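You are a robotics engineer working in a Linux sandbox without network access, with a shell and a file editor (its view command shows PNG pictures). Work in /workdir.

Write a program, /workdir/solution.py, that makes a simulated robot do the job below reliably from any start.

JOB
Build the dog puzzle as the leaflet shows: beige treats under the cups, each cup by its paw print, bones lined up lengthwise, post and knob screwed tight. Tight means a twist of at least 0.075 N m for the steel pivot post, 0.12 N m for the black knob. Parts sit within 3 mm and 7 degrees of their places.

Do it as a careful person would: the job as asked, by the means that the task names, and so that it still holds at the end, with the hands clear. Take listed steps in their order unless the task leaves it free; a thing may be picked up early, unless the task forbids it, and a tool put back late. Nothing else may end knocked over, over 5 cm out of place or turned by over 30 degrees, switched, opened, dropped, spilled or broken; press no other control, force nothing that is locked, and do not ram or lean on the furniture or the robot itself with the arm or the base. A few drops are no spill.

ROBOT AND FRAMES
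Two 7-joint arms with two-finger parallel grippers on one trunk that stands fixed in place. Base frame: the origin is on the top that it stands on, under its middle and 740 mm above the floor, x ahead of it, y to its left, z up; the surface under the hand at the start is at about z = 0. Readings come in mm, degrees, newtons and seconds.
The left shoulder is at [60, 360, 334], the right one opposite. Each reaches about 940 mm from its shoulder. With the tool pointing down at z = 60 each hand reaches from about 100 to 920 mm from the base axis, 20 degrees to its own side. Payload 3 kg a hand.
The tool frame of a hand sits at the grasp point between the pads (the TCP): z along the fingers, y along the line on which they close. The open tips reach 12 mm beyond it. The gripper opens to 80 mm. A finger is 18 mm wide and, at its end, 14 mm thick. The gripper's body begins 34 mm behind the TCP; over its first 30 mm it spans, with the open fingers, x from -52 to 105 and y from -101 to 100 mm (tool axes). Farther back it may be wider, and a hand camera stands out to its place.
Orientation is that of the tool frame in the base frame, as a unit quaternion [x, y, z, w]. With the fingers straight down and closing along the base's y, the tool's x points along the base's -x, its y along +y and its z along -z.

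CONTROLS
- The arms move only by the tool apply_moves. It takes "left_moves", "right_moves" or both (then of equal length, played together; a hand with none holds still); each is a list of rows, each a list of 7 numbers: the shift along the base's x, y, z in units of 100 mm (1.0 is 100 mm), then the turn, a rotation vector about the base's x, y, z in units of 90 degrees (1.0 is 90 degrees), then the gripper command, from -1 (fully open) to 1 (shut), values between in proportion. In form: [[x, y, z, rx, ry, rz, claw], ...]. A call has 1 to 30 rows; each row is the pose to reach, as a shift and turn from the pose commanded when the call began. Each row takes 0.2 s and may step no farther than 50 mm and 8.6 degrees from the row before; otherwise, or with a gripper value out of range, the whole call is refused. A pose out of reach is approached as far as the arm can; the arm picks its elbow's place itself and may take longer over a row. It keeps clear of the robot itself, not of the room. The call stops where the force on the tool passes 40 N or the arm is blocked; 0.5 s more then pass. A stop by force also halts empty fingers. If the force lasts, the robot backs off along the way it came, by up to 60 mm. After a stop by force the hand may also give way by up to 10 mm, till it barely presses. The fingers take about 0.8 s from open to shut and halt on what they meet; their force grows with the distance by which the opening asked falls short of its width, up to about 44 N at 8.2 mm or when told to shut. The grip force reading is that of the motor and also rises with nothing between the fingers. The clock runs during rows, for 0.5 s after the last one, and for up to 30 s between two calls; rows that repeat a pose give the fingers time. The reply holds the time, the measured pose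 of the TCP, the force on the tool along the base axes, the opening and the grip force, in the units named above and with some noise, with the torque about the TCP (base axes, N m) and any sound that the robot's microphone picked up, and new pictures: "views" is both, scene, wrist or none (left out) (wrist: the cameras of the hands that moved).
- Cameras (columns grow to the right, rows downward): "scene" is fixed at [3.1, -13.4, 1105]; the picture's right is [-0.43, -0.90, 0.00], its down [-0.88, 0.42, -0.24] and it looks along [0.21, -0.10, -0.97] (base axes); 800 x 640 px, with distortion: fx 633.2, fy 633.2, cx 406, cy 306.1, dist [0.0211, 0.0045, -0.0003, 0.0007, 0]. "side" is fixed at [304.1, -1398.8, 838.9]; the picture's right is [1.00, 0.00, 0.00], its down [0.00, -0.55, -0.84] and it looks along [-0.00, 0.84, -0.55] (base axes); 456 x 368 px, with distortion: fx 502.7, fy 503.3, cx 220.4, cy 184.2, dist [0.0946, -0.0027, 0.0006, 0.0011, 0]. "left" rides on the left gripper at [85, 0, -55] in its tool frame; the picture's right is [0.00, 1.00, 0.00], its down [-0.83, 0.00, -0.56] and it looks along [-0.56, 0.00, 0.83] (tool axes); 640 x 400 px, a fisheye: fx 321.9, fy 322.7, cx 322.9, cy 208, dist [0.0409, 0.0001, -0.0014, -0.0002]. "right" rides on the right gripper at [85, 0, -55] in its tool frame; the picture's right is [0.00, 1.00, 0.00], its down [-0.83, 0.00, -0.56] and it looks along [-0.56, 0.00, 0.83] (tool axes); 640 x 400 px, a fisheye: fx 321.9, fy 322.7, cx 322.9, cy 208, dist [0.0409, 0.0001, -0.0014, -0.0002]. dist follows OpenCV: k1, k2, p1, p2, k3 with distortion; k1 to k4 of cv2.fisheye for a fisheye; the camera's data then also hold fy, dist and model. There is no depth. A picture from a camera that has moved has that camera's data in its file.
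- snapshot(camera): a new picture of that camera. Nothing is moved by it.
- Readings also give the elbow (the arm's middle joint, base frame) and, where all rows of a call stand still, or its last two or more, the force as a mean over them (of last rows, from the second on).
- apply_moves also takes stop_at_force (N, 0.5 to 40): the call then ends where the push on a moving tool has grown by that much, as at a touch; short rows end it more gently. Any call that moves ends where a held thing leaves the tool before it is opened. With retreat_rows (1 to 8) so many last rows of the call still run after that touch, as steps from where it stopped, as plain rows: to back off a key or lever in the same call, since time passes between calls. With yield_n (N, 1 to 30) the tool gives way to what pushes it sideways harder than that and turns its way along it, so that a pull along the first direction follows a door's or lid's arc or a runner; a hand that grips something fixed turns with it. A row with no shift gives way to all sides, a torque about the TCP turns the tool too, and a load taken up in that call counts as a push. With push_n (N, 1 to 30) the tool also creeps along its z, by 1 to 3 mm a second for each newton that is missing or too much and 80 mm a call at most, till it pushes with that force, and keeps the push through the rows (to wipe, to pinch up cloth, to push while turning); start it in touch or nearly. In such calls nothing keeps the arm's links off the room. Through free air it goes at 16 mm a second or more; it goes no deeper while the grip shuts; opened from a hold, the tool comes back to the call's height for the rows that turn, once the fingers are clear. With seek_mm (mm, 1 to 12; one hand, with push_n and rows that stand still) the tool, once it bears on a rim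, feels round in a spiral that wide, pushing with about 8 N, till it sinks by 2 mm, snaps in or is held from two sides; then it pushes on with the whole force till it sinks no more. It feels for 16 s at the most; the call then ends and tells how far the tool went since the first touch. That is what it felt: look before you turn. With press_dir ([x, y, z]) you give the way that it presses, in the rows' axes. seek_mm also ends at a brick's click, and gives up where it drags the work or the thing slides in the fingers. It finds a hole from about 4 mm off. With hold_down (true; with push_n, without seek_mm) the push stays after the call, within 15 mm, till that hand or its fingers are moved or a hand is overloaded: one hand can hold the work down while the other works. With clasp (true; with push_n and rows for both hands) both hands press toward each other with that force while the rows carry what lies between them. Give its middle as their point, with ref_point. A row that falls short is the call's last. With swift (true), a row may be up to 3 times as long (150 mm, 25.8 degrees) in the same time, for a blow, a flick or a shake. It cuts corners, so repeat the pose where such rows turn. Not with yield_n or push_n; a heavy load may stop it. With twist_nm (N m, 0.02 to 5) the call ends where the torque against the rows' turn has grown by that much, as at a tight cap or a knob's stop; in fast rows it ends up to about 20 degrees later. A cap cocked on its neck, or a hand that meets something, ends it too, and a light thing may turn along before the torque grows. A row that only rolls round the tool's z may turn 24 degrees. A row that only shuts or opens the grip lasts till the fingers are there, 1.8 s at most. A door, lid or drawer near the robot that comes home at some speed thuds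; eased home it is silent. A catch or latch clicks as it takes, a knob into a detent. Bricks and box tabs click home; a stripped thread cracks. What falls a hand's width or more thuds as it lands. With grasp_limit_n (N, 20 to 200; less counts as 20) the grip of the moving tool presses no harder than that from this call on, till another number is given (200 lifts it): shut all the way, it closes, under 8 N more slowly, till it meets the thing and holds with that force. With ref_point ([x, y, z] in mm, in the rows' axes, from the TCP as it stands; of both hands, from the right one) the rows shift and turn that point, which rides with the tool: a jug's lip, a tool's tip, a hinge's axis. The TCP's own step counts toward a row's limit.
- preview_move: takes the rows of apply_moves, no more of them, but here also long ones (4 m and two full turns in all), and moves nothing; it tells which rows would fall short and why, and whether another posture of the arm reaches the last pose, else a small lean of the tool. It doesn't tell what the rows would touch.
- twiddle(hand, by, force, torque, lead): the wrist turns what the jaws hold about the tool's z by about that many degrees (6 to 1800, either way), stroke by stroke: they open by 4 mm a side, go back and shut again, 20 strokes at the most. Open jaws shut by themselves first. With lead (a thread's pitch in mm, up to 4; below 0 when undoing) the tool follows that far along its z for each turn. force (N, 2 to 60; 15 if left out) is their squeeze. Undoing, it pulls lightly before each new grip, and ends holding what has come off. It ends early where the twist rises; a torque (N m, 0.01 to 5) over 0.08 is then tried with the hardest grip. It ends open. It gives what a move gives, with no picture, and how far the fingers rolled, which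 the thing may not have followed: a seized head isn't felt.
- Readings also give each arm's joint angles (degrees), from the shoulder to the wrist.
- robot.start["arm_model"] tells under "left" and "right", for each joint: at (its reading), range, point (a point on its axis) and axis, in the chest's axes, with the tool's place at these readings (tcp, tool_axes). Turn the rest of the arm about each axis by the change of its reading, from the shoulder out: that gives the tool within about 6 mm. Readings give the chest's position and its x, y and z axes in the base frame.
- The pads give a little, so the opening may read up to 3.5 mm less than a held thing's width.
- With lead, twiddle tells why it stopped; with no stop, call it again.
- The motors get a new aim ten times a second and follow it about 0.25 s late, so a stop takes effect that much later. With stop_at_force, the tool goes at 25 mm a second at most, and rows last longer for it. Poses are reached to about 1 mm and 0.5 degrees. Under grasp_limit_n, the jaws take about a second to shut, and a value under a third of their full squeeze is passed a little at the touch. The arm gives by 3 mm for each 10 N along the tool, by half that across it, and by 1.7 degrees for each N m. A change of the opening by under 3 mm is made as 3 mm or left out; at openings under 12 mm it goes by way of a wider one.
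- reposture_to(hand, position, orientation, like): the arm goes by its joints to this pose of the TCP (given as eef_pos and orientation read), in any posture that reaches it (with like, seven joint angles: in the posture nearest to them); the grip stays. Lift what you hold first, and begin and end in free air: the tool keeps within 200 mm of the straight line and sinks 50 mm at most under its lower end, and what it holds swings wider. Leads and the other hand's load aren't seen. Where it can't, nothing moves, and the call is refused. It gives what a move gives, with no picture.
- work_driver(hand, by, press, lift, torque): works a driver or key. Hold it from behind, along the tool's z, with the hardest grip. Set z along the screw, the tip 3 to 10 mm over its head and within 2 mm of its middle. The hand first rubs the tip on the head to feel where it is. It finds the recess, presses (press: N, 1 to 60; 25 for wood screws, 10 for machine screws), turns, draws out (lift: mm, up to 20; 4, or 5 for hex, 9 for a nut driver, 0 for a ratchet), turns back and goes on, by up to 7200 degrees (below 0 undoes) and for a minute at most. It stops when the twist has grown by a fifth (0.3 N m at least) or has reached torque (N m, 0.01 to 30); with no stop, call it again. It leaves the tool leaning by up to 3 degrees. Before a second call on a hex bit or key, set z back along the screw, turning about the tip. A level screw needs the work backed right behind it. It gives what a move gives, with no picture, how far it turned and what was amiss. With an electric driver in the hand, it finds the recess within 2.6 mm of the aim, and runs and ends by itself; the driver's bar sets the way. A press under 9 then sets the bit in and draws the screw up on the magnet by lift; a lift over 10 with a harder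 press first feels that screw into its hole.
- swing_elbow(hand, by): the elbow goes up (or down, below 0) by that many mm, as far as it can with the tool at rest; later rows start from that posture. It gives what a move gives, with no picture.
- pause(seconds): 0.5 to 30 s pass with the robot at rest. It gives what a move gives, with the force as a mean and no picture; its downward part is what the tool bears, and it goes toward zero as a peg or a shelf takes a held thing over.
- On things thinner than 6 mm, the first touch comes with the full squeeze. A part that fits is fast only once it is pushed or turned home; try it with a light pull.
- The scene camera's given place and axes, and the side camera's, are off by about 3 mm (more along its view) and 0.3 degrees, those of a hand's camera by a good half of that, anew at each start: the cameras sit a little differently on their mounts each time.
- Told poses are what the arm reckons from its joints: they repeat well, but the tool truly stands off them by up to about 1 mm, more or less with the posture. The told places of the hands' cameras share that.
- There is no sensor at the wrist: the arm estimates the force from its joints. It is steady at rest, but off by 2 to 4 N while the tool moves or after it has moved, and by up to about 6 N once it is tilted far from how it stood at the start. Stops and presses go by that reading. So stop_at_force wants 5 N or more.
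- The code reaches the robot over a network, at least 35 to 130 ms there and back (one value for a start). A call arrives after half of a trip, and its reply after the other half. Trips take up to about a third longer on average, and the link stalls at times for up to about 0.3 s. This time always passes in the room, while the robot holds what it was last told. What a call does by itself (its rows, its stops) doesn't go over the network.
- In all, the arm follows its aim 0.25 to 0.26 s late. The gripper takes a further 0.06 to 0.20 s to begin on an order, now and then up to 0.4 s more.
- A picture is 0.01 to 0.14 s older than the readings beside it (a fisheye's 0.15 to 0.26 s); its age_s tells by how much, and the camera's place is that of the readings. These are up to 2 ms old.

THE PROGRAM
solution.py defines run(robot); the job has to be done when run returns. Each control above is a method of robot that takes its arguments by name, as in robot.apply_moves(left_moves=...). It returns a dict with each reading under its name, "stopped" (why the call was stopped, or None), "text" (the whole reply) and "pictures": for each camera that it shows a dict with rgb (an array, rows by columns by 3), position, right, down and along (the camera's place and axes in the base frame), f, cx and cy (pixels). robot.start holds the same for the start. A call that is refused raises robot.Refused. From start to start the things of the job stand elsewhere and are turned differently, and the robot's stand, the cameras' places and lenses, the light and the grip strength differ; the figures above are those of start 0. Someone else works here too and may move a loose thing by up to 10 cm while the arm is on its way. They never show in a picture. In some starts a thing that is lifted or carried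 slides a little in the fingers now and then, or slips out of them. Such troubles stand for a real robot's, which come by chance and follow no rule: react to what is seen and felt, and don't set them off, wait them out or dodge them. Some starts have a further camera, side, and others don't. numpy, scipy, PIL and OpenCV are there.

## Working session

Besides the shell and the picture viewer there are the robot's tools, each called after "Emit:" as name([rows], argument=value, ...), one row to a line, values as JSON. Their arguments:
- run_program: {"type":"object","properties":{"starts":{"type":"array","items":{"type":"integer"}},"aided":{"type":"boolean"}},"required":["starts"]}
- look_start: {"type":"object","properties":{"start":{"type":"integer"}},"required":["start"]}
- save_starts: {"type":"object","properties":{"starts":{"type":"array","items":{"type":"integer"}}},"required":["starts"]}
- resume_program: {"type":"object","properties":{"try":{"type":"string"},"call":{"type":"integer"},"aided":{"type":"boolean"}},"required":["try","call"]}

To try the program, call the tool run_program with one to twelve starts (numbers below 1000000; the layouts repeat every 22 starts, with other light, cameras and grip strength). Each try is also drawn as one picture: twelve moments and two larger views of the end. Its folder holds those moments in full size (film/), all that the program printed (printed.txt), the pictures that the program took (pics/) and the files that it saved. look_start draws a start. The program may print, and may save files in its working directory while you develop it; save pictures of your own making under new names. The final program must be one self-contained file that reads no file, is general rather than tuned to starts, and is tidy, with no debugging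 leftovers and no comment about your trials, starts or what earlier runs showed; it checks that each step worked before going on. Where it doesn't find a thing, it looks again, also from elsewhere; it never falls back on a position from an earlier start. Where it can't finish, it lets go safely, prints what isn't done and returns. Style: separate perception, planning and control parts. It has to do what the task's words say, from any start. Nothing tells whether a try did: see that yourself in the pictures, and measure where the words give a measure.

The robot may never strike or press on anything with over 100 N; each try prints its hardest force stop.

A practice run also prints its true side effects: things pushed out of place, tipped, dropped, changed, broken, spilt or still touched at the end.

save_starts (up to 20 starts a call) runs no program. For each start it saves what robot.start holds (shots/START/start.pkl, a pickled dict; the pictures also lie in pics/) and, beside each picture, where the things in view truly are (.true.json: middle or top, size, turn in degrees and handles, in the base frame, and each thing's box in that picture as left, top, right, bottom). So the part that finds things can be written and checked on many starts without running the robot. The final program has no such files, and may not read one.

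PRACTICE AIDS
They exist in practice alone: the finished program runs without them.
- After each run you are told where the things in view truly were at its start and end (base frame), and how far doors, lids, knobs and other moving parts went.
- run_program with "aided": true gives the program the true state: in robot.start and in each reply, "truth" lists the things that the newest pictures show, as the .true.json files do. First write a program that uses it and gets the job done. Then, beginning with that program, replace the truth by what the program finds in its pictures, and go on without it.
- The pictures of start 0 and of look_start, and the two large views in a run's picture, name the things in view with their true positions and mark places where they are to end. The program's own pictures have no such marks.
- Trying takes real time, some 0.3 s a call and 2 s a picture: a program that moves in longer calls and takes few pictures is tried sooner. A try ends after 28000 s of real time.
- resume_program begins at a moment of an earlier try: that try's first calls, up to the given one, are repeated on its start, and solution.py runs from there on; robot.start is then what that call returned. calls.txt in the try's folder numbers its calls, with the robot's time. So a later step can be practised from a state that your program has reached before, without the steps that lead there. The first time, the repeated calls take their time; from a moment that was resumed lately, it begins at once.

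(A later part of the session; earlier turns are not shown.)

```bash
cd /workdir && cat src/a_parts.py src/b_see.py
```

```text
"""Build the dog puzzle of the leaflet with a two-armed robot.

The file has five parts: geometry and the catalogue of parts, perception,
planning, control, and the job itself.  Lengths are in mm, angles in degrees,
and a pose is a 4 x 4 matrix in the robot's base frame.
"""
import contextlib
import copy
import itertools
import re
from dataclasses import dataclass

import cv2
import numpy as np
from scipy.spatial.transform import Rotation

# =============================================================================
# Geometry and the catalogue of parts
# =============================================================================

UP = np.array([0.0, 0.0, 1.0])


def frame(place=(0, 0, 0), turn=(0, 0, 0)):
    """The pose with this origin and this rotation vector."""
    pose = np.eye(4)
    pose[:3, :3] = Rotation.from_rotvec(np.asarray(turn, float), degrees=True).as_matrix()
    pose[:3, 3] = place
    return pose


def upright(place, yaw=0.0):
    return frame(place, (0, 0, yaw))


def shifted(pose, by):
    """The pose moved along the base's axes."""
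    return frame(by) @ pose


def carry(pose, points):
    """Points given in the axes of a pose, in the axes that the pose is given in."""
    return np.asarray(points, float) @ pose[:3, :3].T + pose[:3, 3]


def raised(pose, by):
    return shifted(pose, by * UP)


def inverse(pose):
    return np.linalg.inv(pose)


def origin(pose):
    return pose[..., :3, 3]


def yaw_of(pose):
    return np.degrees(np.arctan2(pose[1, 0], pose[0, 0]))


def tilt_of(pose):
    return np.degrees(np.arccos(np.clip(pose[2, 2], -1, 1)))


def motion(pose, other):
    """The shift and the rotation vector, in the base's axes, that lead from one pose to the other."""
    return origin(other) - origin(pose), Rotation.from_matrix(other[:3, :3] @ pose[:3, :3].T).as_rotvec(degrees=True)


def between(pose, other, share):
    shift, turn = motion(pose, other)
    return frame(origin(pose) + share * shift, share * turn) @ frame(-origin(pose)) @ pose


def stepped(start, poses, step, turn):
    """The way from the start through the poses, in steps of at most this many mm and degrees."""
    way = []
    for pose in poses:
        shift, twist = motion(start, pose)
        count = int(np.ceil(max(length(shift) / step, length(twist) / turn, 0.1)))
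        way += [between(start, pose, (k + 1) / count) for k in range(count)]
        start = pose
    return way


def wrapped(angle, period=360.0):
    return (angle + period / 2) % period - period / 2


def length(vectors):
    return np.linalg.norm(vectors, axis=-1)


def unit(vectors):
    return vectors / (length(vectors)[..., None] + 1e-12)


def apart(pose, other):
    """The level distance between two poses."""
    return length(origin(pose)[..., :2] - origin(other)[..., :2])


def lattice(*axes):
    """All combinations of the values on these axes, one to a row."""
    return np.stack(np.meshgrid(*axes, indexing="ij"), -1).reshape(-1, len(axes)).astype(float)


def oval(middle, half_x, half_y, count):
    angle = np.linspace(0, 2 * np.pi, count, endpoint=False)
    return np.add(middle, np.stack([half_x * np.cos(angle), half_y * np.sin(angle)], 1))


def circle(radius, count=32, middle=(0, 0)):
    return oval(middle, radius, radius, count)


def mirrored(quarter, spacing):
    """The closed outline of which this is the quarter from +x round to +y, evenly sampled."""
    half = np.vstack([quarter, np.multiply(quarter, (-1, 1))[::-1]])
    loop = np.vstack([half, -half, half[:1]])
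    run = np.r_[0, np.cumsum(length(np.diff(loop, axis=0)))]
    at = np.linspace(0, run[-1], int(run[-1] / spacing), endpoint=False)
    return np.stack([np.interp(at, run, loop[:, 0]), np.interp(at, run, loop[:, 1])], 1)


def lifted(loop, z):
    return np.c_[loop, np.full(len(loop), float(z))]


def traced(loop, z):
    """The points of a level loop, with its direction at each of them."""
    return np.c_[lifted(loop, z), lifted(unit(np.roll(loop, -1, 0) - np.roll(loop, 1, 0)), 0)]


class Shape:
    """A solid that stands on its origin.  It knows its outline from above and its visible edges."""

    def __init__(self, outline, height, holes, period):
        self.outline, self.height, self.period = outline, height, period
        self.radius = length(outline).max()
        step = max(3.0, self.radius / 9)
        axis = np.arange(-np.ceil(self.radius / step), np.ceil(self.radius / step) + 1) * step
        cells = lattice(axis, axis)
        depth = self.depth(cells)
        for middle, radius in holes:
            depth = np.minimum(depth, length(cells - middle) - radius)
        outward = traced(outline, 0)[:, [4, 3]] * (1, -1)
        self.face = cells[depth > 1]
        self.halo = np.vstack([outline + gap * outward for gap in (4, 7)])[::1 + len(outline) // 50]

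    def depth(self, points):
        """How far inside the outline these points lie; below 0 outside."""
        loop = self.outline.astype(np.float32)
        return np.array([cv2.pointPolygonTest(loop, (float(x), float(y)), True) for x, y in points[:, :2]])


class Turned(Shape):
    """A solid of revolution: (radius, z) from its foot up, and the bore in its top."""

    def __init__(self, profile, bore=0.0):
        self.profile = np.array(profile, float)
        radii, heights = self.profile.T
        super().__init__(circle(radii.max()), heights[-1], [((0, 0), bore)] if bore else [], 0)
        self.bore, self.level = bore, heights[radii == radii.max()].mean()
        self.rims = np.vstack([traced(circle(r, 40), z) for r, z in self.profile]
                              + ([traced(circle(bore, 24), self.height)] if bore else []))
        levels = np.union1d(heights, np.arange(0, self.height, 8.0))
        self.skin = np.vstack([lifted(circle(self.radius_at(z), 16), z) for z in levels])
        self.rings = np.array([lifted(circle(r, 24), z) for r, z in self.profile])

    def radius_at(self, z):
        return np.interp(z, self.profile[:, 1], self.profile[:, 0], left=0, right=0)

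    def edges(self, eye):
        """Points and directions of the rims and flanks that show from this place."""
        lines = [self.rims]
        bearing, distance = np.arctan2(eye[1], eye[0]), length(eye[:2]) + 1e-6
        for (r0, z0), (r1, z1) in zip(self.profile[:-1], self.profile[1:]):
            graze = (r0 + (r1 - r0) / (z1 - z0) * (eye[2] - z0)) / distance
            if abs(graze) < 1:
                count = max(2, int((z1 - z0) / 3))
                share = (np.arange(count)[:, None] + 0.5) / count
                for angle in (bearing - np.arccos(graze), bearing + np.arccos(graze)):
                    low, high = (np.array([r * np.cos(angle), r * np.sin(angle), z]) for r, z in ((r0, z0), (r1, z1)))
                    lines.append(np.c_[low + share * (high - low), np.tile(unit(high - low), (count, 1))])
        lines = np.vstack(lines)
        sight = lines[:, None, :3] + unit(eye - lines[:, :3])[:, None] * np.arange(0.5, 50, 0.8)[:, None]
        return lines[~(length(sight[..., :2]) < self.radius_at(sight[..., 2]) - 0.15).any(1)]


class Slab(Shape):
    """A flat part: a quarter of its outline, its thickness, and the holes and prints on its top."""

    def __init__(self, quarter, height, holes=(), prints=(), period=180):
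        super().__init__(mirrored(quarter, max(3.0, np.max(quarter) / 24)), height, holes, period)
        self.level = height
        self.foot = traced(self.outline, 0)
        loops = [self.outline, *(circle(radius, 32, middle) for middle, radius in holes), *prints]
        self.top = np.vstack([traced(loop, height) for loop in loops])
        cells = lattice(*(np.arange(-size // 10, size // 10 + 1) * 10 for size in self.outline.max(0)))
        self.skin = np.vstack([lifted(self.outline[::2], z) for z in (0, height / 2)]
                              + [lifted(self.outline, height), lifted(cells[self.depth(cells) > 3], height)])

    def edges(self, eye):
        outward = self.foot[:, [4, 3]] * (1, -1)
        facing = (unit(eye - self.foot[:, :3])[:, :2] * outward).sum(1) > 0.2
        return np.vstack([self.top, self.foot[facing][::3]])


@dataclass(frozen=True)
class Tint:
    """The ranges of a surface's hue, saturation and brightness; the last is counted from the table's."""
    hue: tuple
    saturation: tuple
    light: tuple = (-3, 3)


@dataclass(frozen=True, eq=False)
class Kind:
    """A sort of part: its looks, how many there are, and how it is held."""
    name: str
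    shape: Shape
    tint: Tint
    count: int = 1
    grip_width: float = 0.0     # between the pads
    tip_height: float = 0.0     # of the finger tips over the part's foot
    grip_force: float = 200.0


BOARD_TOP = 30.0
WELLS = lattice((-122, 122), (-42, 42))
PAWS = lattice((-78, 78), (-58, 58))
PAW_PAD = np.array([0, -5.2])
PAW_TOES = ((-10.2, 2.2), (-3.8, 7.5), (3.8, 7.5), (10.2, 2.2))
PAW_PRINTS = ([oval(paw + PAW_PAD, 6.9, 5.7, 16) for paw in PAWS]
              + [oval(paw + toe, 2.6, 3.6, 8) for paw in PAWS for toe in PAW_TOES])
POCKETS = np.array([(-51.0, 0.0), (51.0, 0.0)])

BOARD_QUARTER = [(162, 0), *(circle(14, 24, (148, 68))[:7]), (0, 82)]
BOARD_HOLES = [((0, 0), 4.0), *((well, 25.5) for well in WELLS)]
BONE_QUARTER = [(72.5, 0), (75, 12), (75.5, 19), (74, 23), (70, 26), (62, 28.5), (52, 29), (20, 17), (0, 17)]
BONE_BORE = ((0, 0), 6.5)
LOBE, LOBE_WIDTH = 57.0, 58.0       # where a bone is widest

BARE_BOARD = Slab(BOARD_QUARTER, BOARD_TOP, BOARD_HOLES)
PRINTED_BOARD = Slab(BOARD_QUARTER, BOARD_TOP, BOARD_HOLES, PAW_PRINTS)
TREAT = Turned([(10.9, 0), (12.4, 1.7), (12.4, 12.3), (10.2, 14.5)])
CUP = Turned([(25, 0), (25, 15.8), (22, 24.2), (11, 31.7), (11, 48), (8, 51.3)])
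TREAT_BONE = Slab(BONE_QUARTER, 20, [BONE_BORE, *((pocket, 16.0) for pocket in POCKETS)])

WOOD = Tint((57, 77), (0.15, 0.7), (-0.7, 1.5))
BOARD = Kind("board", BARE_BOARD, WOOD)
BLOCK = Kind("post's block", Slab([(25, 0), (25, 25), (0, 25)], 30, period=90), WOOD)
POST = Kind("post", Turned([(4, 0), (4, 11.8), (6, 12), (6, 101.8), (4, 102), (4, 113.4)]), WOOD, 1, 12, 72)
BEIGE = Kind("beige treat", TREAT, Tint((62, 81), (0.25, 0.8), (-0.45, 1.5)), 4, 25, 4, 20)
BROWN = Kind("brown treat", TREAT, Tint((34, 57), (0.25, 0.72), (-1.7, -0.1)), 4, 25, 4, 20)
CUPS = (Kind("red cup", CUP, Tint((23, 41), (0.64, 2.5)), 1, 22, 33),
        Kind("yellow cup", CUP, Tint((73, 90), (0.64, 2.5)), 1, 22, 33),
        Kind("green cup", CUP, Tint((120, 160), (0.28, 1.5)), 1, 22, 33),
        Kind("blue cup", CUP, Tint((232, 256), (0.5, 2.0)), 1, 22, 33))
SPACER = Kind("spacer", Turned([(16, 0), (16, 14)], 6.3), Tint((0, 360), (0, 0.13), (-0.4, 1.5)), 1, 32, 3)
COLLAR = Kind("collar", Turned([(12, 0), (12, 14)], 6.3), Tint((62, 92), (0.33, 1.6), (-2.2, 2)), 1, 24, 3)
KNOB = Kind("knob", Turned([(16.6, 0), (16.6, 21.3), (11.7, 29)]), Tint((0, 360), (0, 0.19), (-2.5, -0.25)), 1, 33, 4)
ORANGE = Kind("orange bone", TREAT_BONE, Tint((50, 68), (0.42, 1.3), (-0.5, 1.5)), 1, 34, 5)
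TEAL = Kind("teal bone", TREAT_BONE, Tint((195, 220), (0.2, 1.3), (-0.7, 1.5)), 1, 34, 5)
WHITE = Kind("white bone", Slab(BONE_QUARTER, 14, [BONE_BORE]), Tint((0, 360), (0, 0.16), (0.3, 2.0)), 1, 34, 3)
LOOSE_KINDS = (ORANGE, TEAL, WHITE, BLOCK, *CUPS, BEIGE, BROWN, SPACER, COLLAR, KNOB)

POST_IN_BLOCK = 6.2     # the height of its lower end
POST_TOP = 131.5        # when it is screwed in
THREAD_PITCH = 1.25


@dataclass(eq=False)
class Part:
    """One part, where it was last seen, and how convincingly."""
    kind: Kind
    pose: np.ndarray
    score: float = 1.0

    @property
    def skin(self):
        return carry(self.pose, self.kind.shape.skin)


# =============================================================================
# Perception
# =============================================================================

TABLE_CHROMA = np.array([-0.13, -0.22])     # of the blue table in white light
TABLE_AREA = np.array([(-40.0, -800.0), (740.0, 800.0)])
OPPONENT = np.array([[1 / 3, 1 / 3, 1 / 3], [0.707, -0.707, 0], [0.408, 0.408, -0.816]], np.float32).T
NO_MOUNT_ERROR = np.zeros(6)
FAR = 3000.0


def sample(image, pixels):
    """The image's values at these (column, row) places; 0 outside it."""
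    flat = np.asarray(pixels, np.float32).reshape(-1, 2)
    rows = -(-len(flat) // 1024)
    grid = np.resize(flat, (max(rows, 1), 1024, 2))
    values = cv2.remap(image, grid, None, cv2.INTER_LINEAR)
    return values.reshape(-1, *image.shape[2:])[:len(flat)].reshape(*np.shape(pixels)[:-1], *image.shape[2:])


def within(values, limits, softness):
    """1 inside the limits, falling softly to 0 outside them."""
    return np.clip(np.minimum(values - limits[0], limits[1] - values) / softness + 0.5, 0, 1)


class View:
    """One picture: its lens, its colours, and how far each pixel sees before a known thing is in the way."""

    def __init__(self, picture, mount=NO_MOUNT_ERROR, cast=None):
        self.told = np.eye(4)
        self.told[:3, :3] = Rotation.from_matrix(
            np.array([picture["right"], picture["down"], picture["along"]]).T).as_matrix()
        self.told[:3, 3] = picture["position"]
        self.remount(mount)
        self.focal = np.array([picture["f"], picture.get("fy", picture["f"])])
        self.middle = np.array([picture["cx"], picture["cy"]])
        self.bend = np.asarray(picture.get("dist", np.zeros(5)), float)
        self.fisheye = picture.get("model") == "fisheye"
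        rgb = np.asarray(picture["rgb"], np.float32)
        self.sharp = cv2.GaussianBlur(rgb, (0, 0), 0.7) @ OPPONENT
        self.logs = np.log(cv2.GaussianBlur(rgb, (0, 0), 1.0) + 6) @ OPPONENT
        self.grain = np.median(self.contrast(self.sharp[::4, 2:], self.sharp[::4, :-2]))
        self.clear = np.zeros(rgb.shape[:2], np.float32)
        self.clear[3:-3, 3:-3] = FAR
        self.cast = cast
        self._colours = None

    def remount(self, mount):
        """Correct the camera's told place by a shift and a turn in its own axes."""
        self.mount = np.array(mount, float)
        self.pose = self.told @ frame(mount[:3], mount[3:])
        self.eye = origin(self.pose)

    def project(self, points):
        local = (points - self.eye) @ self.pose[:3, :3]
        radial = length(local[..., :2]) + 1e-9
        if self.fisheye:
            angle = np.arctan2(radial, local[..., 2])
            spread = angle * np.polyval([*self.bend[::-1], 1], angle ** 2)
        else:
            slope = radial / np.maximum(local[..., 2], 1)
            spread = slope * np.polyval([self.bend[1], self.bend[0], 1], np.minimum(slope ** 2, 2))
        return local[..., :2] * (spread / radial)[..., None] * self.focal + self.middle

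    def scale(self, points):
        """Pixels to a millimetre at these points."""
        return self.focal[0] / length(points - self.eye)

    def screen(self, outline, distance):
        mask = cv2.fillConvexPoly(np.zeros(self.clear.shape, np.uint8), cv2.convexHull(np.rint(outline).astype(np.int32)), 1)
        np.minimum(self.clear, distance, out=self.clear, where=mask > 0)
< truncated lines 358-419 >
...ys), z).reshape(len(xs), len(ys), 3)
        seen = self.shows(points)
        return sample(image.astype(np.float32), self.project(points)) * seen, seen

    def find_edges(self, lines, reach):
        """Look across each line element for the nearest strong edge: its pixel, normal, offset and strength."""
        pixels = self.project(lines[:, :3])
        normals = unit(self.project(lines[:, :3] + 0.1 * lines[:, 3:]) - pixels)[:, ::-1] * (1, -1)
        span = np.ceil(np.clip(reach * np.median(self.scale(lines[:, :3])), 2, 24))
        steps = np.arange(-span - 1.5, span + 1.6, 0.5)
        strip = sample(self.sharp, pixels[:, None] + steps[:, None] * normals[:, None])
        slope, steps = self.contrast(strip[:, 4:], strip[:, :-4]), steps[2:-2]
        peaks = (slope[:, 1:-1] >= slope[:, :-2]) & (slope[:, 1:-1] >= slope[:, 2:])
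        merit = slope[:, 1:-1] * peaks * np.exp(-0.5 * (steps[1:-1] / span) ** 2)
        best = merit.argmax(1) + 1
        before, peak, after = (slope[np.arange(len(lines)), best + k] for k in (-1, 0, 1))
        offsets = steps[best] + np.clip(0.25 * (before - after) / np.minimum(before - 2 * peak + after, -1e-9), -1, 1)
        return pixels + offsets[:, None] * normals, normals, offsets, merit.max(1) / max(self.grain, 0.012)

    def visible_edges(self, shape, pose):
        """The edges of a shape that this view can show, in the shape's own axes, and their share of all."""
        lines = shape.edges(carry(inverse(pose), self.eye))
        shown = self.shows(carry(pose, lines[:, :3]))
        return lines[shown], shown.mean()


@dataclass
class Fit:
    pose: np.ndarray
    support: float      # the share of the edges in view that the picture bears out
    shown: float        # the share of the edges that is in view


def placed_lines(pose, lines):
    return np.c_[carry(pose, lines[:, :3]), lines[:, 3:] @ pose[:3, :3].T]


def align(views, shape, guess, slack, reaches=(3, 2, 1, 1), mount_slack=NO_MOUNT_ERROR):
    """Move a shape till its edges lie on those in the pictures.

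    The slack says how far off the guess may be, along and about the shape's own
    axes.  With a mount slack, the views' common mounting error is solved for too.
    """
    sigma = np.r_[slack, mount_slack].astype(float)
    loose = np.flatnonzero(sigma)
    state, mounts = np.zeros(12), [view.mount for view in views]

    def settle(values):
        if np.any(mount_slack):
            for view, mount in zip(views, mounts):
                view.remount(mount + values[6:])
        return guess @ frame(values[:3], values[3:6])

    def misses(values):
        pose = settle(values)
        return np.concatenate([((view.project(carry(pose, points)) - found) * normals).sum(1)
                               for view, points, found, normals in matches])

    for reach in reaches:
        pose, matches, trust = settle(state), [], []
        for view in views:
            lines, _ = view.visible_edges(shape, pose)
            if len(lines) > 5:
                found, normals, _, strength = view.find_edges(placed_lines(pose, lines), reach)
                matches.append((view, lines[:, :3], found, normals))
                trust.append(np.clip((strength - 1.5) / 6, 0, 1))
        if not matches:
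            return Fit(guess, 0.0, 0.0)
        for _ in range(4):
            miss = misses(state)
            slopes = np.stack([(misses(state + 0.01 * np.eye(12)[k]) - miss) / 0.01 for k in loose], 1)
            weights = np.concatenate(trust) / (1 + (miss / max(0.6, 0.3 * reach)) ** 2)
            normal = slopes.T @ (slopes * weights[:, None]) + np.diag(sigma[loose] ** -2)
            state[loose] -= np.linalg.solve(normal, slopes.T @ (weights * miss) + state[loose] / sigma[loose] ** 2)
    return check_fit(views, shape, settle(state))


def check_fit(views, shape, pose):
    """How well the pictures bear out a shape at this pose."""
    agreeing, shares = [np.zeros(0)], []
    for view in views:
        lines, share = view.visible_edges(shape, pose)
        shares.append(share)
        if len(lines) > 5:
            lines = placed_lines(pose, lines)
            _, _, offsets, strength = view.find_edges(lines, 1)
            agreeing.append((strength > 3) & (abs(offsets) < np.maximum(1.0, 0.6 * view.scale(lines[:, :3]))))
    agreeing = np.concatenate(agreeing)
    return Fit(pose, agreeing.sum() / max(len(agreeing), 12), float(np.mean(shares)))


def spot(view, like, kind, area, foot, most):
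    """Poses in the area at which a patch of the kind's colour has the kind's outline, the best first."""
    shape = kind.shape
    cell = 1.5 if shape.radius < 40 else 3.0
    area = area + np.array([[-1], [1]]) * (shape.radius + 10)
    like, seen = view.plan(like, area, foot + shape.level, cell)
    stride = int(np.ceil(shape.radius / 12 / cell))
    seeds = np.argwhere(cv2.GaussianBlur(like, (0, 0), 8 / cell)[::stride, ::stride] > 0.15) * stride * cell + area[0]
    layers = np.dstack([like, seen.astype(np.float32)])

    def merits(guesses):
        turn = np.exp(1j * np.radians(guesses[:, 2:]))
        means = []
        for points in (shape.face, shape.halo):
            spots = turn * (points @ (1, 1j)) + ((guesses[:, :2] - area[0]) @ (1, 1j))[:, None]
            means.append(sample(layers, np.stack([spots.imag, spots.real], -1) / cell).mean(1).T)
        (face, face_seen), (halo, halo_seen) = means
        return face / np.maximum(face_seen, 0.75) - (halo + 0.3 * (1 - halo_seen))

    if not len(seeds):
        return []
    yaws = np.arange(0, shape.period, 10) if shape.period else [0]
    guesses = np.vstack([lifted(seeds, yaw) for yaw in yaws])
    scores = np.concatenate([merits(chunk) for chunk in np.array_split(guesses, 1 + len(guesses) // 2000)])
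    nudges = lattice((-1, 0, 1), (-1, 0, 1), (-1, 0, 1) if shape.period else (0,))
    found = []
    while len(found) < most and scores.max() > 0.2:
        best = guesses[scores.argmax()]
        for step in (3, 3, 2, 1, 1):
            trials = best + step * nudges
            best = trials[merits(trials).argmax()]
        found.append(Part(kind, upright((best[0], best[1], foot), best[2]), merits(best[None])[0]))
        scores[scores.argmax()] = 0
        scores[length(guesses[:, :2] - best[:2]) < 1.5 * shape.radius] = 0
    return found


def match_silhouette(view, like, shape, pose, reach):
    """Slide a round part over its support till its silhouette covers the like pixels best.  Returns the merit and the pose."""
    rings = view.project(carry(pose, shape.rings))
    middle = carry(pose, shape.height / 2 * UP)
    rim, span = (int(np.clip(size * view.scale(middle), 2, 50)) for size in (5, reach))
    corner = np.floor(rings.min((0, 1))).astype(int) - rim - 2
    size = np.minimum(np.ptp(rings, axis=(0, 1)).astype(int), 400) + 2 * rim + 6
    face = np.zeros(size[::-1], np.uint8)
    for piece in zip(rings, rings[1:]):
        cv2.fillConvexPoly(face, cv2.convexHull(np.rint(8 * (np.vstack(piece) - corner)).astype(np.int32)), 1, shift=3)
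    halo = (cv2.distanceTransform(1 - face, cv2.DIST_L2, 3) <= rim + 1) - cv2.dilate(face, np.ones((3, 3)))
    pixels = lattice(*(np.arange(-span, count + span) for count in size[::-1]))[:, ::-1] + corner
    seen = sample(view.clear, pixels) > length(middle - view.eye)
    layers = [layer.reshape(size[::-1] + 2 * span).astype(np.float32) for layer in (sample(like, pixels) * seen, seen)]
    (inside, inside_seen), (outside, outside_seen) = (
        [cv2.matchTemplate(layer, (mask / mask.sum()).astype(np.float32), cv2.TM_CCORR) for layer in layers] for mask in (face, halo))
    _, merit, _, best = cv2.minMaxLoc(inside / np.maximum(inside_seen, 0.75) - outside - 0.3 * (1 - outside_seen))
    slopes = view.project(middle + np.eye(3)[:2]) - view.project(middle)
    return merit, shifted(pose, (*np.linalg.solve(slopes.T, np.subtract(best, span)), 0))


def hollow(view, part):
    """Whether the middle of a round part's top is clearly darker than the ring round it."""
    middle, ring = (sample(view.logs, view.project(carry(part.pose, lifted(circle(radius), part.kind.shape.height))))
                    for radius in (2.5, 8.7))
    return ring[:, 0].mean() - middle[:, 0].mean() > 0.3


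def sight(view, kind, area=TABLE_AREA, foot=0.0):
    """The parts of a kind in this view, found by their colour and borne out by their edges."""
    shape, parts = kind.shape, []
    slack = (5, 5, 2, 0.3, 0.3, 5) if kind is BOARD else (5, 5, 0, 0, 0, 5 if shape.period else 0)
    like = view.likeness(kind.tint).astype(np.float32)
    for part in spot(view, like, kind, area, foot, kind.count + 1):
        if not shape.period:
            part.score, part.pose = match_silhouette(view, like, shape, part.pose, 10)
        fit = align([view], shape, part.pose, slack, (12, 8, 5, 3, 1) if kind is BOARD else (3, 2, 1))
        part = Part(kind, upright((*origin(fit.pose)[:2], foot), yaw_of(fit.pose)), part.score * fit.support)
        if part.score > 0.25 and (shape.period or kind in CUPS or hollow(view, part) == bool(shape.bore)):
            parts.append(part)
    return sorted(parts, key=lambda part: -part.score)


def around(pose, reach):
    return origin(pose)[:2] + np.array([[-reach], [reach]])


def overlap(part, other):
    """Whether two sightings claim the same place."""
    return any(a.kind.shape.depth(carry(inverse(a.pose), origin(b.pose))[None])[0] > -5
               for a, b in ((part, other), (other, part)))


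def calibrate(views, board):
    """Solve for a hand camera's mounting error from views of the board at several turns of the wrist."""
    slack, mount_slack = (5, 5, 0.3, 0.3, 0.3, 3), (2, 2, 3, 0.3, 0.3, 0.3)
    pose = align(views, BARE_BOARD, board, slack, (8, 5, 3), mount_slack).pose
    pose = max((pose, pose @ upright((0, 0, 0), 180)), key=lambda pose: check_fit(views, PRINTED_BOARD, pose).support)
    return align(views, PRINTED_BOARD, pose, slack, (2, 1, 1), mount_slack)


def read_paws(views, board):
    """The cups in the order of the wells, as the colours of the paw prints beside the wells tell."""
    gaps = np.zeros((len(PAWS), len(CUPS)))
    for view, (k, paw) in itertools.product(views, enumerate(PAWS)):
        pad = carry(board, lifted(circle(2.5, 8, paw + PAW_PAD), BOARD_TOP))
        if view.shows(pad).all():
            hue = np.median(sample(view.colours[0].astype(np.float32), view.project(pad)))
            gaps[k] += [abs(wrapped(hue - np.mean(cup.tint.hue))) for cup in CUPS]
    order = min(itertools.permutations(range(len(CUPS))), key=lambda order: gaps[range(len(PAWS)), order].sum())
    return [CUPS[k] for k in order]


def find_surroundings(views, board):
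    """The table's left edge, and points on the leaflet, which leans back from where the table is lost from sight."""
    cell, area = 5.0, np.array([(150.0, -950.0), (780.0, 950.0)])
    xs, ys = (np.arange(low, high, cell) for low, high in area.T)
    table, seen = np.max([view.plan(view.colours[3], area, 0, cell) for view in views], 0)
    bare = (table > 0.5) | (seen == 0) & (xs > 450)[:, None]
    bare = cv2.morphologyEx(bare.astype(np.uint8), cv2.MORPH_OPEN, np.ones((4, 4)))
    corners = (carry(board, lifted(BARE_BOARD.outline, 0))[:, :2] - area[0]) / cell
    cv2.fillConvexPoly(bare, np.rint(corners[:, ::-1]).astype(np.int32), 1)
    bare = cv2.morphologyEx(bare, cv2.MORPH_CLOSE, np.ones((21, 21))) > 0
    across = np.flatnonzero(bare[xs < 450].mean(0) > 0.5)
    bare[xs < 450] = True
    foot = np.array([(xs[np.argmin(bare[:, k])] - cell, ys[k]) for k in across[::2] if not bare[xs < 680, k].all()])
    lean = np.tan(np.radians(28))
    leaflet = [lifted(foot.reshape(-1, 2) + (z * lean, 0), z) for z in np.arange(0, 275, 15)]
    return ys[across[-1]], np.vstack(leaflet)


class World:
    """What is known of the table: the board, the loose parts, the fitted parts and the things round them."""

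    def __init__(self, board, left_edge, leaflet):
        self.board = Part(BOARD, board)
        self.left_edge, self.leaflet = left_edge, leaflet
        self.loose, self.fitted = [], []
        self.post_in_block = True

    def move_board(self, pose):
        pose = upright((*origin(pose)[:2], 0), yaw_of(pose))
        for part in self.fitted:
            part.pose = pose @ inverse(self.board.pose) @ part.pose
        self.board.pose = pose

    def standing_posts(self):
        return [Part(POST, raised(part.pose, POST_IN_BLOCK))
                for part in self.loose if part.kind is BLOCK and self.post_in_block]

    def parts(self):
        return [self.board, *self.fitted, *self.loose, *self.standing_posts()]

    def built(self, kind):
        return next(part for part in (self.board, *self.fitted) if part.kind is kind)

    def best(self, kind):
        """The most convincing loose parts of a kind, as many as there can be."""
        if kind is POST:
            return [Part(POST, raised(block.pose, POST_IN_BLOCK)) for block in self.best(BLOCK)]
        left = kind.count - sum(part.kind is kind for part in self.fitted)
        return sorted((part for part in self.loose if part.kind is kind), key=lambda part: -part.score)[:left]

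    def forget(self, part):
        self.loose = [other for other in self.loose if other is not part]

    def take(self, part):
        self.forget(part)
        self.post_in_block &= part.kind is not POST

    def put_back(self, part):
        if part.kind is POST:
            self.post_in_block = True
        else:
            self.loose.append(part)

    def look_for(self, view, expected):
        """The part that a close view shows for an expected one, or None."""
        expected.score /= 2
        self.observe(view, around(expected.pose, 130))
        return min(self.best(expected.kind), key=lambda part: apart(part.pose, expected.pose), default=None)

    def observe(self, view, area=TABLE_AREA):
        """Bring the loose parts in an area up to date with a view."""
        table = view.colours[3]
        view = view.without([self.leaflet, self.board.skin, *(part.skin for part in self.fitted)])
        seen = []
        for part in sorted((part for kind in LOOSE_KINDS for part in sight(view, kind, area)), key=lambda p: -p.score):
            behind_leaflet = length(self.leaflet[:, :2] - origin(part.pose)[:2]).min(initial=FAR) < 12
            if not behind_leaflet and not any(overlap(part, other) for other in seen):
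                seen.append(part)
        for old in list(self.loose):
            face = carry(old.pose, lifted(old.kind.shape.face, old.kind.shape.level))
            rivals = [new for new in seen if overlap(old, new)]
            gone = view.shows(face).mean() > 0.7 and sample(table, view.project(face)).mean() > 0.6
            if gone or any(new.score > (0.6 if new.kind is old.kind else 0.9) * old.score for new in rivals):
                self.forget(old)
            else:
                seen = [new for new in seen if new not in rivals]
        self.loose += seen
```

```bash
cd /workdir && sed -n 66,136p src/b_see.py
```

```text
        """Pixels to a millimetre at these points."""
        return self.focal[0] / length(points - self.eye)

    def screen(self, outline, distance):
        mask = cv2.fillConvexPoly(np.zeros(self.clear.shape, np.uint8), cv2.convexHull(np.rint(outline).astype(np.int32)), 1)
        np.minimum(self.clear, distance, out=self.clear, where=mask > 0)

    def cover(self, points):
        """Rule out what lies behind the solid that these points span."""
        ahead = points[(points - self.eye) @ self.pose[:3, 2] > 1]
        if len(ahead) > 2:
            self.screen(self.project(ahead), length(ahead - self.eye).min() - 15)

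    def cover_balls(self, middles, radii):
        for middle, radius in zip(middles, radii):
            if (middle - self.eye) @ self.pose[:3, 2] > radius:
                self.screen(circle(1.1 * radius * self.scale(middle) + 2, 16, self.project(middle)),
                            length(middle - self.eye) - radius)

    def without(self, solids):
        """This view with what lies behind these solids ruled out."""
        view = copy.copy(self)
        view.clear = self.clear.copy()
        for points in solids:
            view.cover(points)
        return view

    def shows(self, points):
        return sample(self.clear, np.rint(self.project(points))) > length(points - self.eye)

    @staticmethod
    def contrast(one, other):
        return length((one - other) * (1, 1.3, 1.3)) / ((one[..., 0] + other[..., 0]) / 2 + 20)

    def find_cast(self):
        """The camera's colour cast, told from the table, which fills most of a view from high up."""
        spots = lifted(lattice(np.arange(150, 500, 8), np.arange(-400, 400, 8)), 0)
        chroma = sample(self.logs, self.project(spots[self.shows(spots)]))[:, 1:]
        bluish = chroma[chroma[:, 1] < np.percentile(chroma[:, 1], 60)]
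        return np.median(bluish, 0) - TABLE_CHROMA

    @property
    def colours(self):
        """Hue, saturation and brightness over that of the table near by, and how like the table each pixel is."""
        if self._colours is None:
            if self.cast is None:
                self.cast = self.find_cast()
            chroma = (self.logs[..., 1:] - self.cast).astype(np.float32)
            table = within(length(chroma - TABLE_CHROMA), (-1, 0.14), 0.06).astype(np.float32) * (self.clear == FAR)
            small = cv2.resize(np.dstack([table * self.logs[..., 0], table]), None, fx=0.25, fy=0.25,
                               interpolation=cv2.INTER_AREA)
            sums = (cv2.GaussianBlur(small, (0, 0), 6) + 0.02 * cv2.GaussianBlur(small, (0, 0), 25)
                    + 1e-4 * small.mean((0, 1)) + 1e-8 * np.float32([self.logs[..., 0].mean() - 0.3, 1]))
            ground = cv2.resize(sums[..., 0] / sums[..., 1], table.shape[::-1])
            hue = np.degrees(np.arctan2(chroma[..., 1], chroma[..., 0])) % 360
            self._colours = hue, length(chroma), self.logs[..., 0] - ground, table
        return self._colours

    def likeness(self, tint):
        """For each pixel, how well it agrees with a tint, from 0 to 1."""
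        hue, saturation, light, _ = self.colours
        like = within(saturation, (tint.saturation[0] or -1, tint.saturation[1]), 0.08) * within(light, tint.light, 0.25)
        return like * within(hue, tint.hue, 8) if tint.hue != (0, 360) else like

    def plan(self, image, area, z, cell):
        """The image laid out on a level plane (x down the rows), and where that plane is in sight."""
        xs, ys = (np.arange(low, high, cell) for low, high in area.T)
        points = lifted(lattice(xs, ys), z).reshape(len(xs), len(ys), 3)
        seen = self.shows(points)
        return sample(image.astype(np.float32), self.project(points)) * seen, seen
```

```bash
cd /workdir && cat src/c_kin.py src/e_control.py
```

```text
# =============================================================================
# Planning
# =============================================================================


def tool_poses(places, yaws, pitches):
    """Tool poses, in bulk.  At pitch 0 the fingers point down; above 0 the hand leans to its camera's side."""
    places = np.atleast_2d(places)
    angles = np.stack(np.broadcast_arrays(yaws, 180 - np.asarray(pitches), places[:, 0])[:2], 1)
    poses = np.tile(np.eye(4), (len(angles), 1, 1))
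    poses[:, :3, :3] = Rotation.from_euler("ZY", angles, degrees=True).as_matrix()
    poses[:, :3, 3] = places
    return poses


def tool_pose(place, yaw=0.0, pitch=0.0):
    return tool_poses(place, yaw, pitch)[0]


def heading(tools):
    return np.degrees(np.arctan2(-tools[..., 0, 1], tools[..., 1, 1]))


def pitch_of(tool):
    return np.degrees(np.arctan2(-tool[2, 0], -tool[2, 2]))


def tip_drop(pitch):
    """How far the finger tips reach below the TCP."""
    return 12 * np.cos(np.radians(pitch)) + 9 * abs(np.sin(np.radians(pitch)))


def hand_boxes(opening):
    """The hand as boxes in tool axes, each (low, high); y counts to both sides.  The first two are the fingers."""
    half = opening / 2
    return np.array([[(-10, half, -10), (10, half + 14, 12)],
                     [(-11, half, -38), (11, half + 27, -10)],
                     [(-23, -70, -105), (23, 70, -37)],         # the body
                     [(-19, -102, -105), (19, 102, -37)],
                     [(-52, -21, -110), (-20, 21, -49)],        # the box on its back
                     [(65, -22, -90), (105, 22, -43)],          # the camera
                     [(20, -12, -110), (70, 12, -80)],          # its bracket
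                     [(-48, -48, -200), (48, 48, -105)]], float)


def corners(box):
    return lattice(*box.T)


def box_gaps(points, boxes):
    """How far points in tool axes lie outside each of these boxes of the hand; below 0 inside."""
    boxes, points = boxes.astype(np.float32), points.astype(np.float32)
    points[:, 1] = abs(points[:, 1])
    beyond = abs(points[:, None] - boxes.mean(1)) - (boxes[:, 1] - boxes[:, 0]) / 2
    return length(np.maximum(beyond, 0)) + np.minimum(beyond.max(-1), 0)


def stand_balls(shoulders):
    """The camera pole, which leans back, and the arms' bases as balls: their middles and radii."""
    pole = [(-0.2 * max(z - 60, 0), 0, z, 52 if z < 50 else 26) for z in range(10, 900, 30)]
    bracket = [(x, 0, 90, 24) for x in (-45, 20, 45)]
    bases = [(x, y, z, 72 if z < 150 else 60) for x, y, _ in shoulders for z in range(30, 280, 40)]
    balls = np.array(pole + bracket + bases, float)
    return balls[:, :3], balls[:, 3]


def robot_stand(shoulders):
    """Points round the robot's fixed parts, with the margin that the robot itself keeps from its arms' bases."""
    solids = [lifted(circle(52), z) for z in (0, 22, 45)]
    solids += [lifted(circle(28, 16, (-0.2 * (z - 60), 0)), z) for z in range(60, 500, 20)]
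    solids.append(lattice(np.arange(-70, 67, 17), (-24, -8, 8, 24), (75, 90, 105)))
    for x, y, _ in shoulders:
        solids += [lifted(circle(np.interp(z, (25, 40, 145, 170), (80, 102, 102, 80)), 72, (x, y)), z) for z in range(0, 280, 10)]
        solids.append(lattice(np.arange(-154, -20, 14.5), (-104, 104), (0, 20, 40, 60)) + (x, y, 0))
    return np.vstack(solids)


ELBOW_UP = (0, 10, 0, 120, 0, 50, 0)
CRAMPED = np.array([(0, 31, 35, 120, -17, 50, 0), (0, 52, 70, 120, -35, 50, 0),         # the elbow swung aside
                    (0, 75, 67, 162, -90, 110, 0),                                      # and folded
                    (0, 25, 20, 158, 140, -10, 0), (0, 25, -20, 158, 140, -10, 0)])     # the wrist turned over
BRANCHES = np.vstack([ELBOW_UP, CRAMPED, CRAMPED * (1, 1, -1, 1, -1, 1, 1)])


class Kinematics:
    """One arm's joints, from the robot's own model.  All methods take many postures at once."""

    UPPER_ARM, LOWER_ARM = slice(0, 8), slice(8, 22)     # among the balls

    def __init__(self, start, side):
        model = start["arm_model"][side]
        chest = frame(start["chest position"])
        chest[:3, :3] = np.array(start["chest axes"]).T
        self.at = np.array(model["at"], float)
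        self.low, self.high = np.array(model["range"], float).T
        self.points = carry(chest, model["point"])
        self.axes = unit(np.array(model["axis"]) @ chest[:3, :3].T)
        self.tool = frame(start[side + "_eef_pos"], Rotation.from_quat(start[side + "_orientation"]).as_rotvec(degrees=True))
        self.shoulder = self.points[0]
        self.cross = np.cross(np.eye(3)[None], self.axes[:, None])

    def chain(self, joints):
        """The tool's poses, and the points and axes of the joints."""
        angles = np.radians(joints - self.at)[..., None, None]
        turns = np.eye(3) + np.sin(angles) * self.cross + (1 - np.cos(angles)) * (self.cross @ self.cross)
        turn, shift = np.tile(np.eye(3), (len(joints), 1, 1)), np.zeros((len(joints), 3))
        points, axes = np.zeros((2, len(joints), 7, 3))
        for k in range(7):
            points[:, k], axes[:, k] = turn @ self.points[k] + shift, turn @ self.axes[k]
            turn = turn @ turns[:, k]
            shift = points[:, k] - turn @ self.points[k]
        links = np.tile(np.eye(4), (len(joints), 1, 1))
        links[:, :3, :3], links[:, :3, 3] = turn, shift
        return links @ self.tool, points, axes

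    def errors(self, joints, goals):
        """What the tool lacks of its goals (in m and rad), and how the joints act on that."""
        tools, points, axes = self.chain(joints)
        turn = Rotation.from_matrix(goals[:, :3, :3] @ tools[:, :3, :3].transpose(0, 2, 1)).as_rotvec()
        slopes = np.concatenate([np.cross(axes, origin(tools)[:, None] - points) / 1000, axes], 2)
        return np.c_[(origin(goals) - origin(tools)) / 1000, turn], slopes.transpose(0, 2, 1)

    def solve(self, goals, like=ELBOW_UP):
        """The postures that reach these poses with the elbow and the wrist lying as in the given ones."""
        def bearing(points):
            return np.degrees(np.arctan2(*(points - self.shoulder)[:, 1::-1].T))

        joints = np.zeros((len(goals), 7)) + like
        wrists = origin(goals) - 200 * goals[:, :3, 2]
        joints[:, 0] = wrapped(bearing(wrists) - bearing(self.chain(joints)[1][:, 6])) * self.axes[0, 2]
        tools, _, axes = self.chain(joints)
        joints[:, 6] += wrapped(heading(goals) - heading(tools)) * np.sign(axes[:, 6, 2])
        joints = self.follow(joints, goals, 16, held=[2])
        middle = (self.low[6] + self.high[6]) / 2
        joints[:, 6] = middle + wrapped(joints[:, 6] - middle)
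        return joints

    def follow(self, joints, goals, rounds=8, held=()):
        """The postures that reach the goals from these with the least motion, as the robot's rows do."""
        for _ in range(rounds):
            error, slopes = self.errors(joints, goals)
            slopes[:, :, held] = 0
            back = slopes.transpose(0, 2, 1)
            step = np.degrees(back @ np.linalg.solve(slopes @ back + 1e-5 * np.eye(6), error[..., None]))[..., 0]
            joints = joints + step / np.maximum(abs(step).max(1, keepdims=True) / 25, 1)
        return joints

    def leeway(self, joints, goals):
        """Degrees to the nearest joint limit or singular posture; -inf where the posture misses its goal."""
        low = np.maximum(self.low, [-180, -180, -180, 34, -180, -180, -360])      # the elbow is straight at 27
        room = np.minimum(np.minimum(joints - low, self.high - joints).min(-1), length(joints[..., [1, 5]]) / 1.5)
        return np.where(length(self.errors(joints, goals)[0]) < 2e-3, room, -np.inf)

    def balls(self, joints):
        """The middles of balls that enclose the arm and its hand, for each posture, and the balls' radii."""
        tools, points, axes = self.chain(np.atleast_2d(joints))
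        shoulder, upper, elbow, wrist, flange = (points[:, k] for k in (0, 2, 3, 4, 6))
        across, along, tcp = tools[:, :3, 1], tools[:, :3, 2], origin(tools)
        bulge = -np.sign(self.shoulder[1]) * axes[:, 5]
        forearm = wrist - 380 * axes[:, 4] * np.sign(((wrist - elbow) * axes[:, 4]).sum(1, keepdims=True))
        links = [(shoulder - 75 * axes[:, 1], shoulder + 75 * axes[:, 1], 3, 59),
                 (shoulder + (upper - shoulder) / 4, upper, 5, 62),
                 (elbow - 56 * axes[:, 3], elbow + 56 * axes[:, 3], 3, 60),
                 (forearm, wrist, 6, 62),
                 (0.6 * wrist + 0.4 * forearm + 60 * bulge, wrist + 80 * bulge, 3, 50),
                 (flange - 140 * along, flange - 20 * along, 3, 56),
                 (tcp - 70 * along - 68 * across, tcp - 70 * along + 68 * across, 4, 40),
                 (tcp - 64 * along + 85 * tools[:, :3, 0], tcp - 20 * along, 2, 36)]
        middles = np.concatenate([np.linspace(a, b, count, axis=1) for a, b, count, _ in links], 1)
        return middles, np.concatenate([[radius] * count for _, _, count, radius in links])
# =============================================================================
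# Control
# =============================================================================


class Setback(Exception):
    """A step didn't work; it may be tried again."""


class Declined(Setback):
    """The robot refused a call; nothing has moved."""


class Dropped(Setback):
    """The part left the fingers."""


def slipped(stopped):
    return "left the tool" in (stopped or "")


class Body:
    """The robot as a whole: its last readings, its two arms, and the calls that move them."""

    def __init__(self, robot):
        self.robot, self.readings = robot, robot.start
        self.arms = [Arm(self, side) for side in ("left", "right")]

    def call(self, control, **arguments):
        try:
            self.readings = getattr(self.robot, control)(**arguments)
        except self.robot.Refused as refusal:
            raise Declined(f"{control} was refused: {refusal}") from refusal
        return self.readings

    def play(self, ways, look=False, **guards):
        """Run the arms through these poses, a row to each.  Returns why that was stopped, or None."""
        count = max(map(len, ways.values()))
        ways = {arm: way + way[-1:] * (count - len(way) + 2 * look) for arm, way in ways.items()}
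        while True:
            size = min(arm.rows_in_reach(way) for arm, way in ways.items())
            final = size == len(next(iter(ways.values())))
            moves = {arm.side + "_moves": arm.rows(way[:size]) for arm, way in ways.items()}
            stopped = self.call("apply_moves", **moves, **guards, views="wrist" if look and final else "none")["stopped"]
            short = [arm for arm, way in ways.items() if not arm.arrived(way[size - 1], stopped or "push_n" in guards)]
            if slipped(stopped):
                raise Dropped("the part slipped out of the fingers")
            if short and not stopped and "push_n" not in guards:
                stopped = "the arm fell short"
            if stopped or final:
                return stopped
            ways = {arm: way[size:] for arm, way in ways.items()}

    def view(self, picture, mount=NO_MOUNT_ERROR, cast=None, riding=None):
        """A picture as a view, with the robot itself ruled out."""
        view = View(picture, mount, cast)
        view.cover_balls(*stand_balls([arm.kinematics.shoulder for arm in self.arms]))
        for arm in self.arms:
            (middles,), radii = arm.kinematics.balls(arm.joints)
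            links = Kinematics.UPPER_ARM if arm is riding else slice(None)
            view.cover_balls(middles[links], radii[links])
            boxes = hand_boxes(arm.width)
            slices = [np.array([(-23, y, -50), (23, y + 34, -36)]) for y in np.arange(-102, 102, 34)]
            boxes = [*boxes[:2], *(boxes[:2] * (1, -1, 1)), *(slices if arm is riding else boxes[2:])]
            for box in boxes:
                view.cover(carry(arm.pose, corners(box)))
        return view


class Arm:
    """One arm with its hand and its camera."""

    def __init__(self, body, side):
        self.body, self.side = body, side
        self.kinematics = Kinematics(body.readings, side)
        self.parked_posture = self.kinematics.solve(PARKED[side][None])[0]
        self.aim = self.pose
        self.opening = FULL_OPENING
        self.mount, self.cast = NO_MOUNT_ERROR, None

    def reading(self, name):
        return self.body.readings[f"{self.side}_{name}"]

    @property
    def pose(self):
        return frame(self.reading("eef_pos"), Rotation.from_quat(self.reading("orientation")).as_rotvec(degrees=True))

    @property
    def joints(self):
        return np.array(self.reading("joint angles"), float)

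    @property
    def width(self):
        return self.reading("gripper_width")

    @property
    def parked(self):
        return length(origin(self.aim) - origin(PARKED[self.side])) < 30

    def rows(self, way):
        claw = 1 - 2 * self.opening / FULL_OPENING
        return [np.r_[shift / 100, turn / 90, claw].tolist() for shift, turn in (motion(self.aim, pose) for pose in way)]

    def rows_in_reach(self, way):
        """How many of these poses fit into one call."""
        turns = [length(motion(self.aim, pose)[1]) for pose in way[:30]]
        return next((k for k, turn in enumerate(turns) if turn > 165), len(turns))

    def arrived(self, aim, interrupted):
        """Keep track of the commanded pose, which the rows count from, and tell whether the tool got there."""
        there = max(map(length, motion(aim, self.pose))) < 4
        self.aim = between(aim, self.pose, 0.4) if there and not interrupted else self.pose
        return there

    def way(self, poses, step=45.0):
        """The rows for a path, which rests for one row at each sharp corner."""
        way, before = [], self.aim
        for pose, after in zip(poses, [*poses[1:], poses[-1]]):
            way += stepped(before, [pose], step, 8.0)
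            come, go = origin(pose) - origin(before), origin(after) - origin(pose)
            if min(length(come), length(go)) > 3 and unit(come) @ unit(go) < 0.5:
                way.append(pose)
            before = pose
        return way

    def go(self, *poses, step=45.0, look=False):
        """Move through free air; with look, return the view from there."""
        stopped = self.body.play({self: self.way(poses, step)}, look)
        if stopped:
            raise Setback(f"the {self.side} arm was stopped: {stopped}")
        return self.last_view() if look else None

    def feel(self, pose, step=2.0, force=6.0):
        """Move slowly and stop at a touch.  Returns whether something was touched."""
        return bool(self.body.play({self: self.way([pose], step)}, stop_at_force=force))

    def seek(self, reach, force):
        """Press down and feel round for a hole."""
        self.body.play({self: [self.aim] * 3}, push_n=force, seek_mm=reach, press_dir=[0, 0, -1])

    def set_fingers(self, opening, force=None):
        self.opening = opening
        self.body.play({self: [self.aim] * 2}, **({"grasp_limit_n": force} if force else {}))

    def last_view(self):
        view = self.body.view(self.body.readings["pictures"][self.side], self.mount, self.cast, self)
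        self.cast = view.cast = view.find_cast() if self.cast is None else self.cast
        return view

    def look(self):
        self.body.play({self: [self.aim]}, look=True)
        return self.last_view()

    def leeway_at(self, pose):
        """The room left to the joints if the tool went straight to this pose."""
        return self.kinematics.leeway(self.kinematics.follow(self.joints[None], pose[None]), pose[None])[0]

    def can_reach(self, pose):
        """Whether the robot's own preview finds the straight way to this pose in reach."""
        return "fall short" not in self.body.robot.preview_move(**{self.side + "_moves": self.rows([pose])})["text"]

    def swing(self, route, goal):
        """Move by the joints through these postures; the last one stands for the goal."""
        legs = [leg for start, end in zip([self.joints, *route], route) for leg in gentle_legs(self.kinematics, start, end)]
        for posture, pose in zip(legs, [*self.kinematics.chain(np.array(legs))[0][:-1], goal]):
            q0, t0 = self.joints, self.body.readings["time_s"]
            stopped = self.body.call("reposture_to", hand=self.side, position=origin(pose).tolist(), like=posture.tolist(),
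                                     orientation=Rotation.from_matrix(pose[:3, :3]).as_quat().tolist())["stopped"]
            if abs(self.joints - posture).max() > 8: note("SWING", self.joints - posture, posture - q0, self.body.readings["time_s"] - t0)
            if not self.arrived(pose, stopped) or stopped:
                raise (Dropped if slipped(stopped) else Setback)(f"the {self.side} arm was stopped: {stopped}")

    def twiddle(self, by, torque):
        """Screw what is between the fingers downward.  Returns whether it came tight, and how far it was turned."""
        reply = self.body.call("twiddle", hand=self.side, by=by, force=20, torque=torque, lead=THREAD_PITCH)
        self.aim, self.opening = self.pose, self.width
        return "rose to the torque" in (reply["stopped"] or "") + reply["text"]
```

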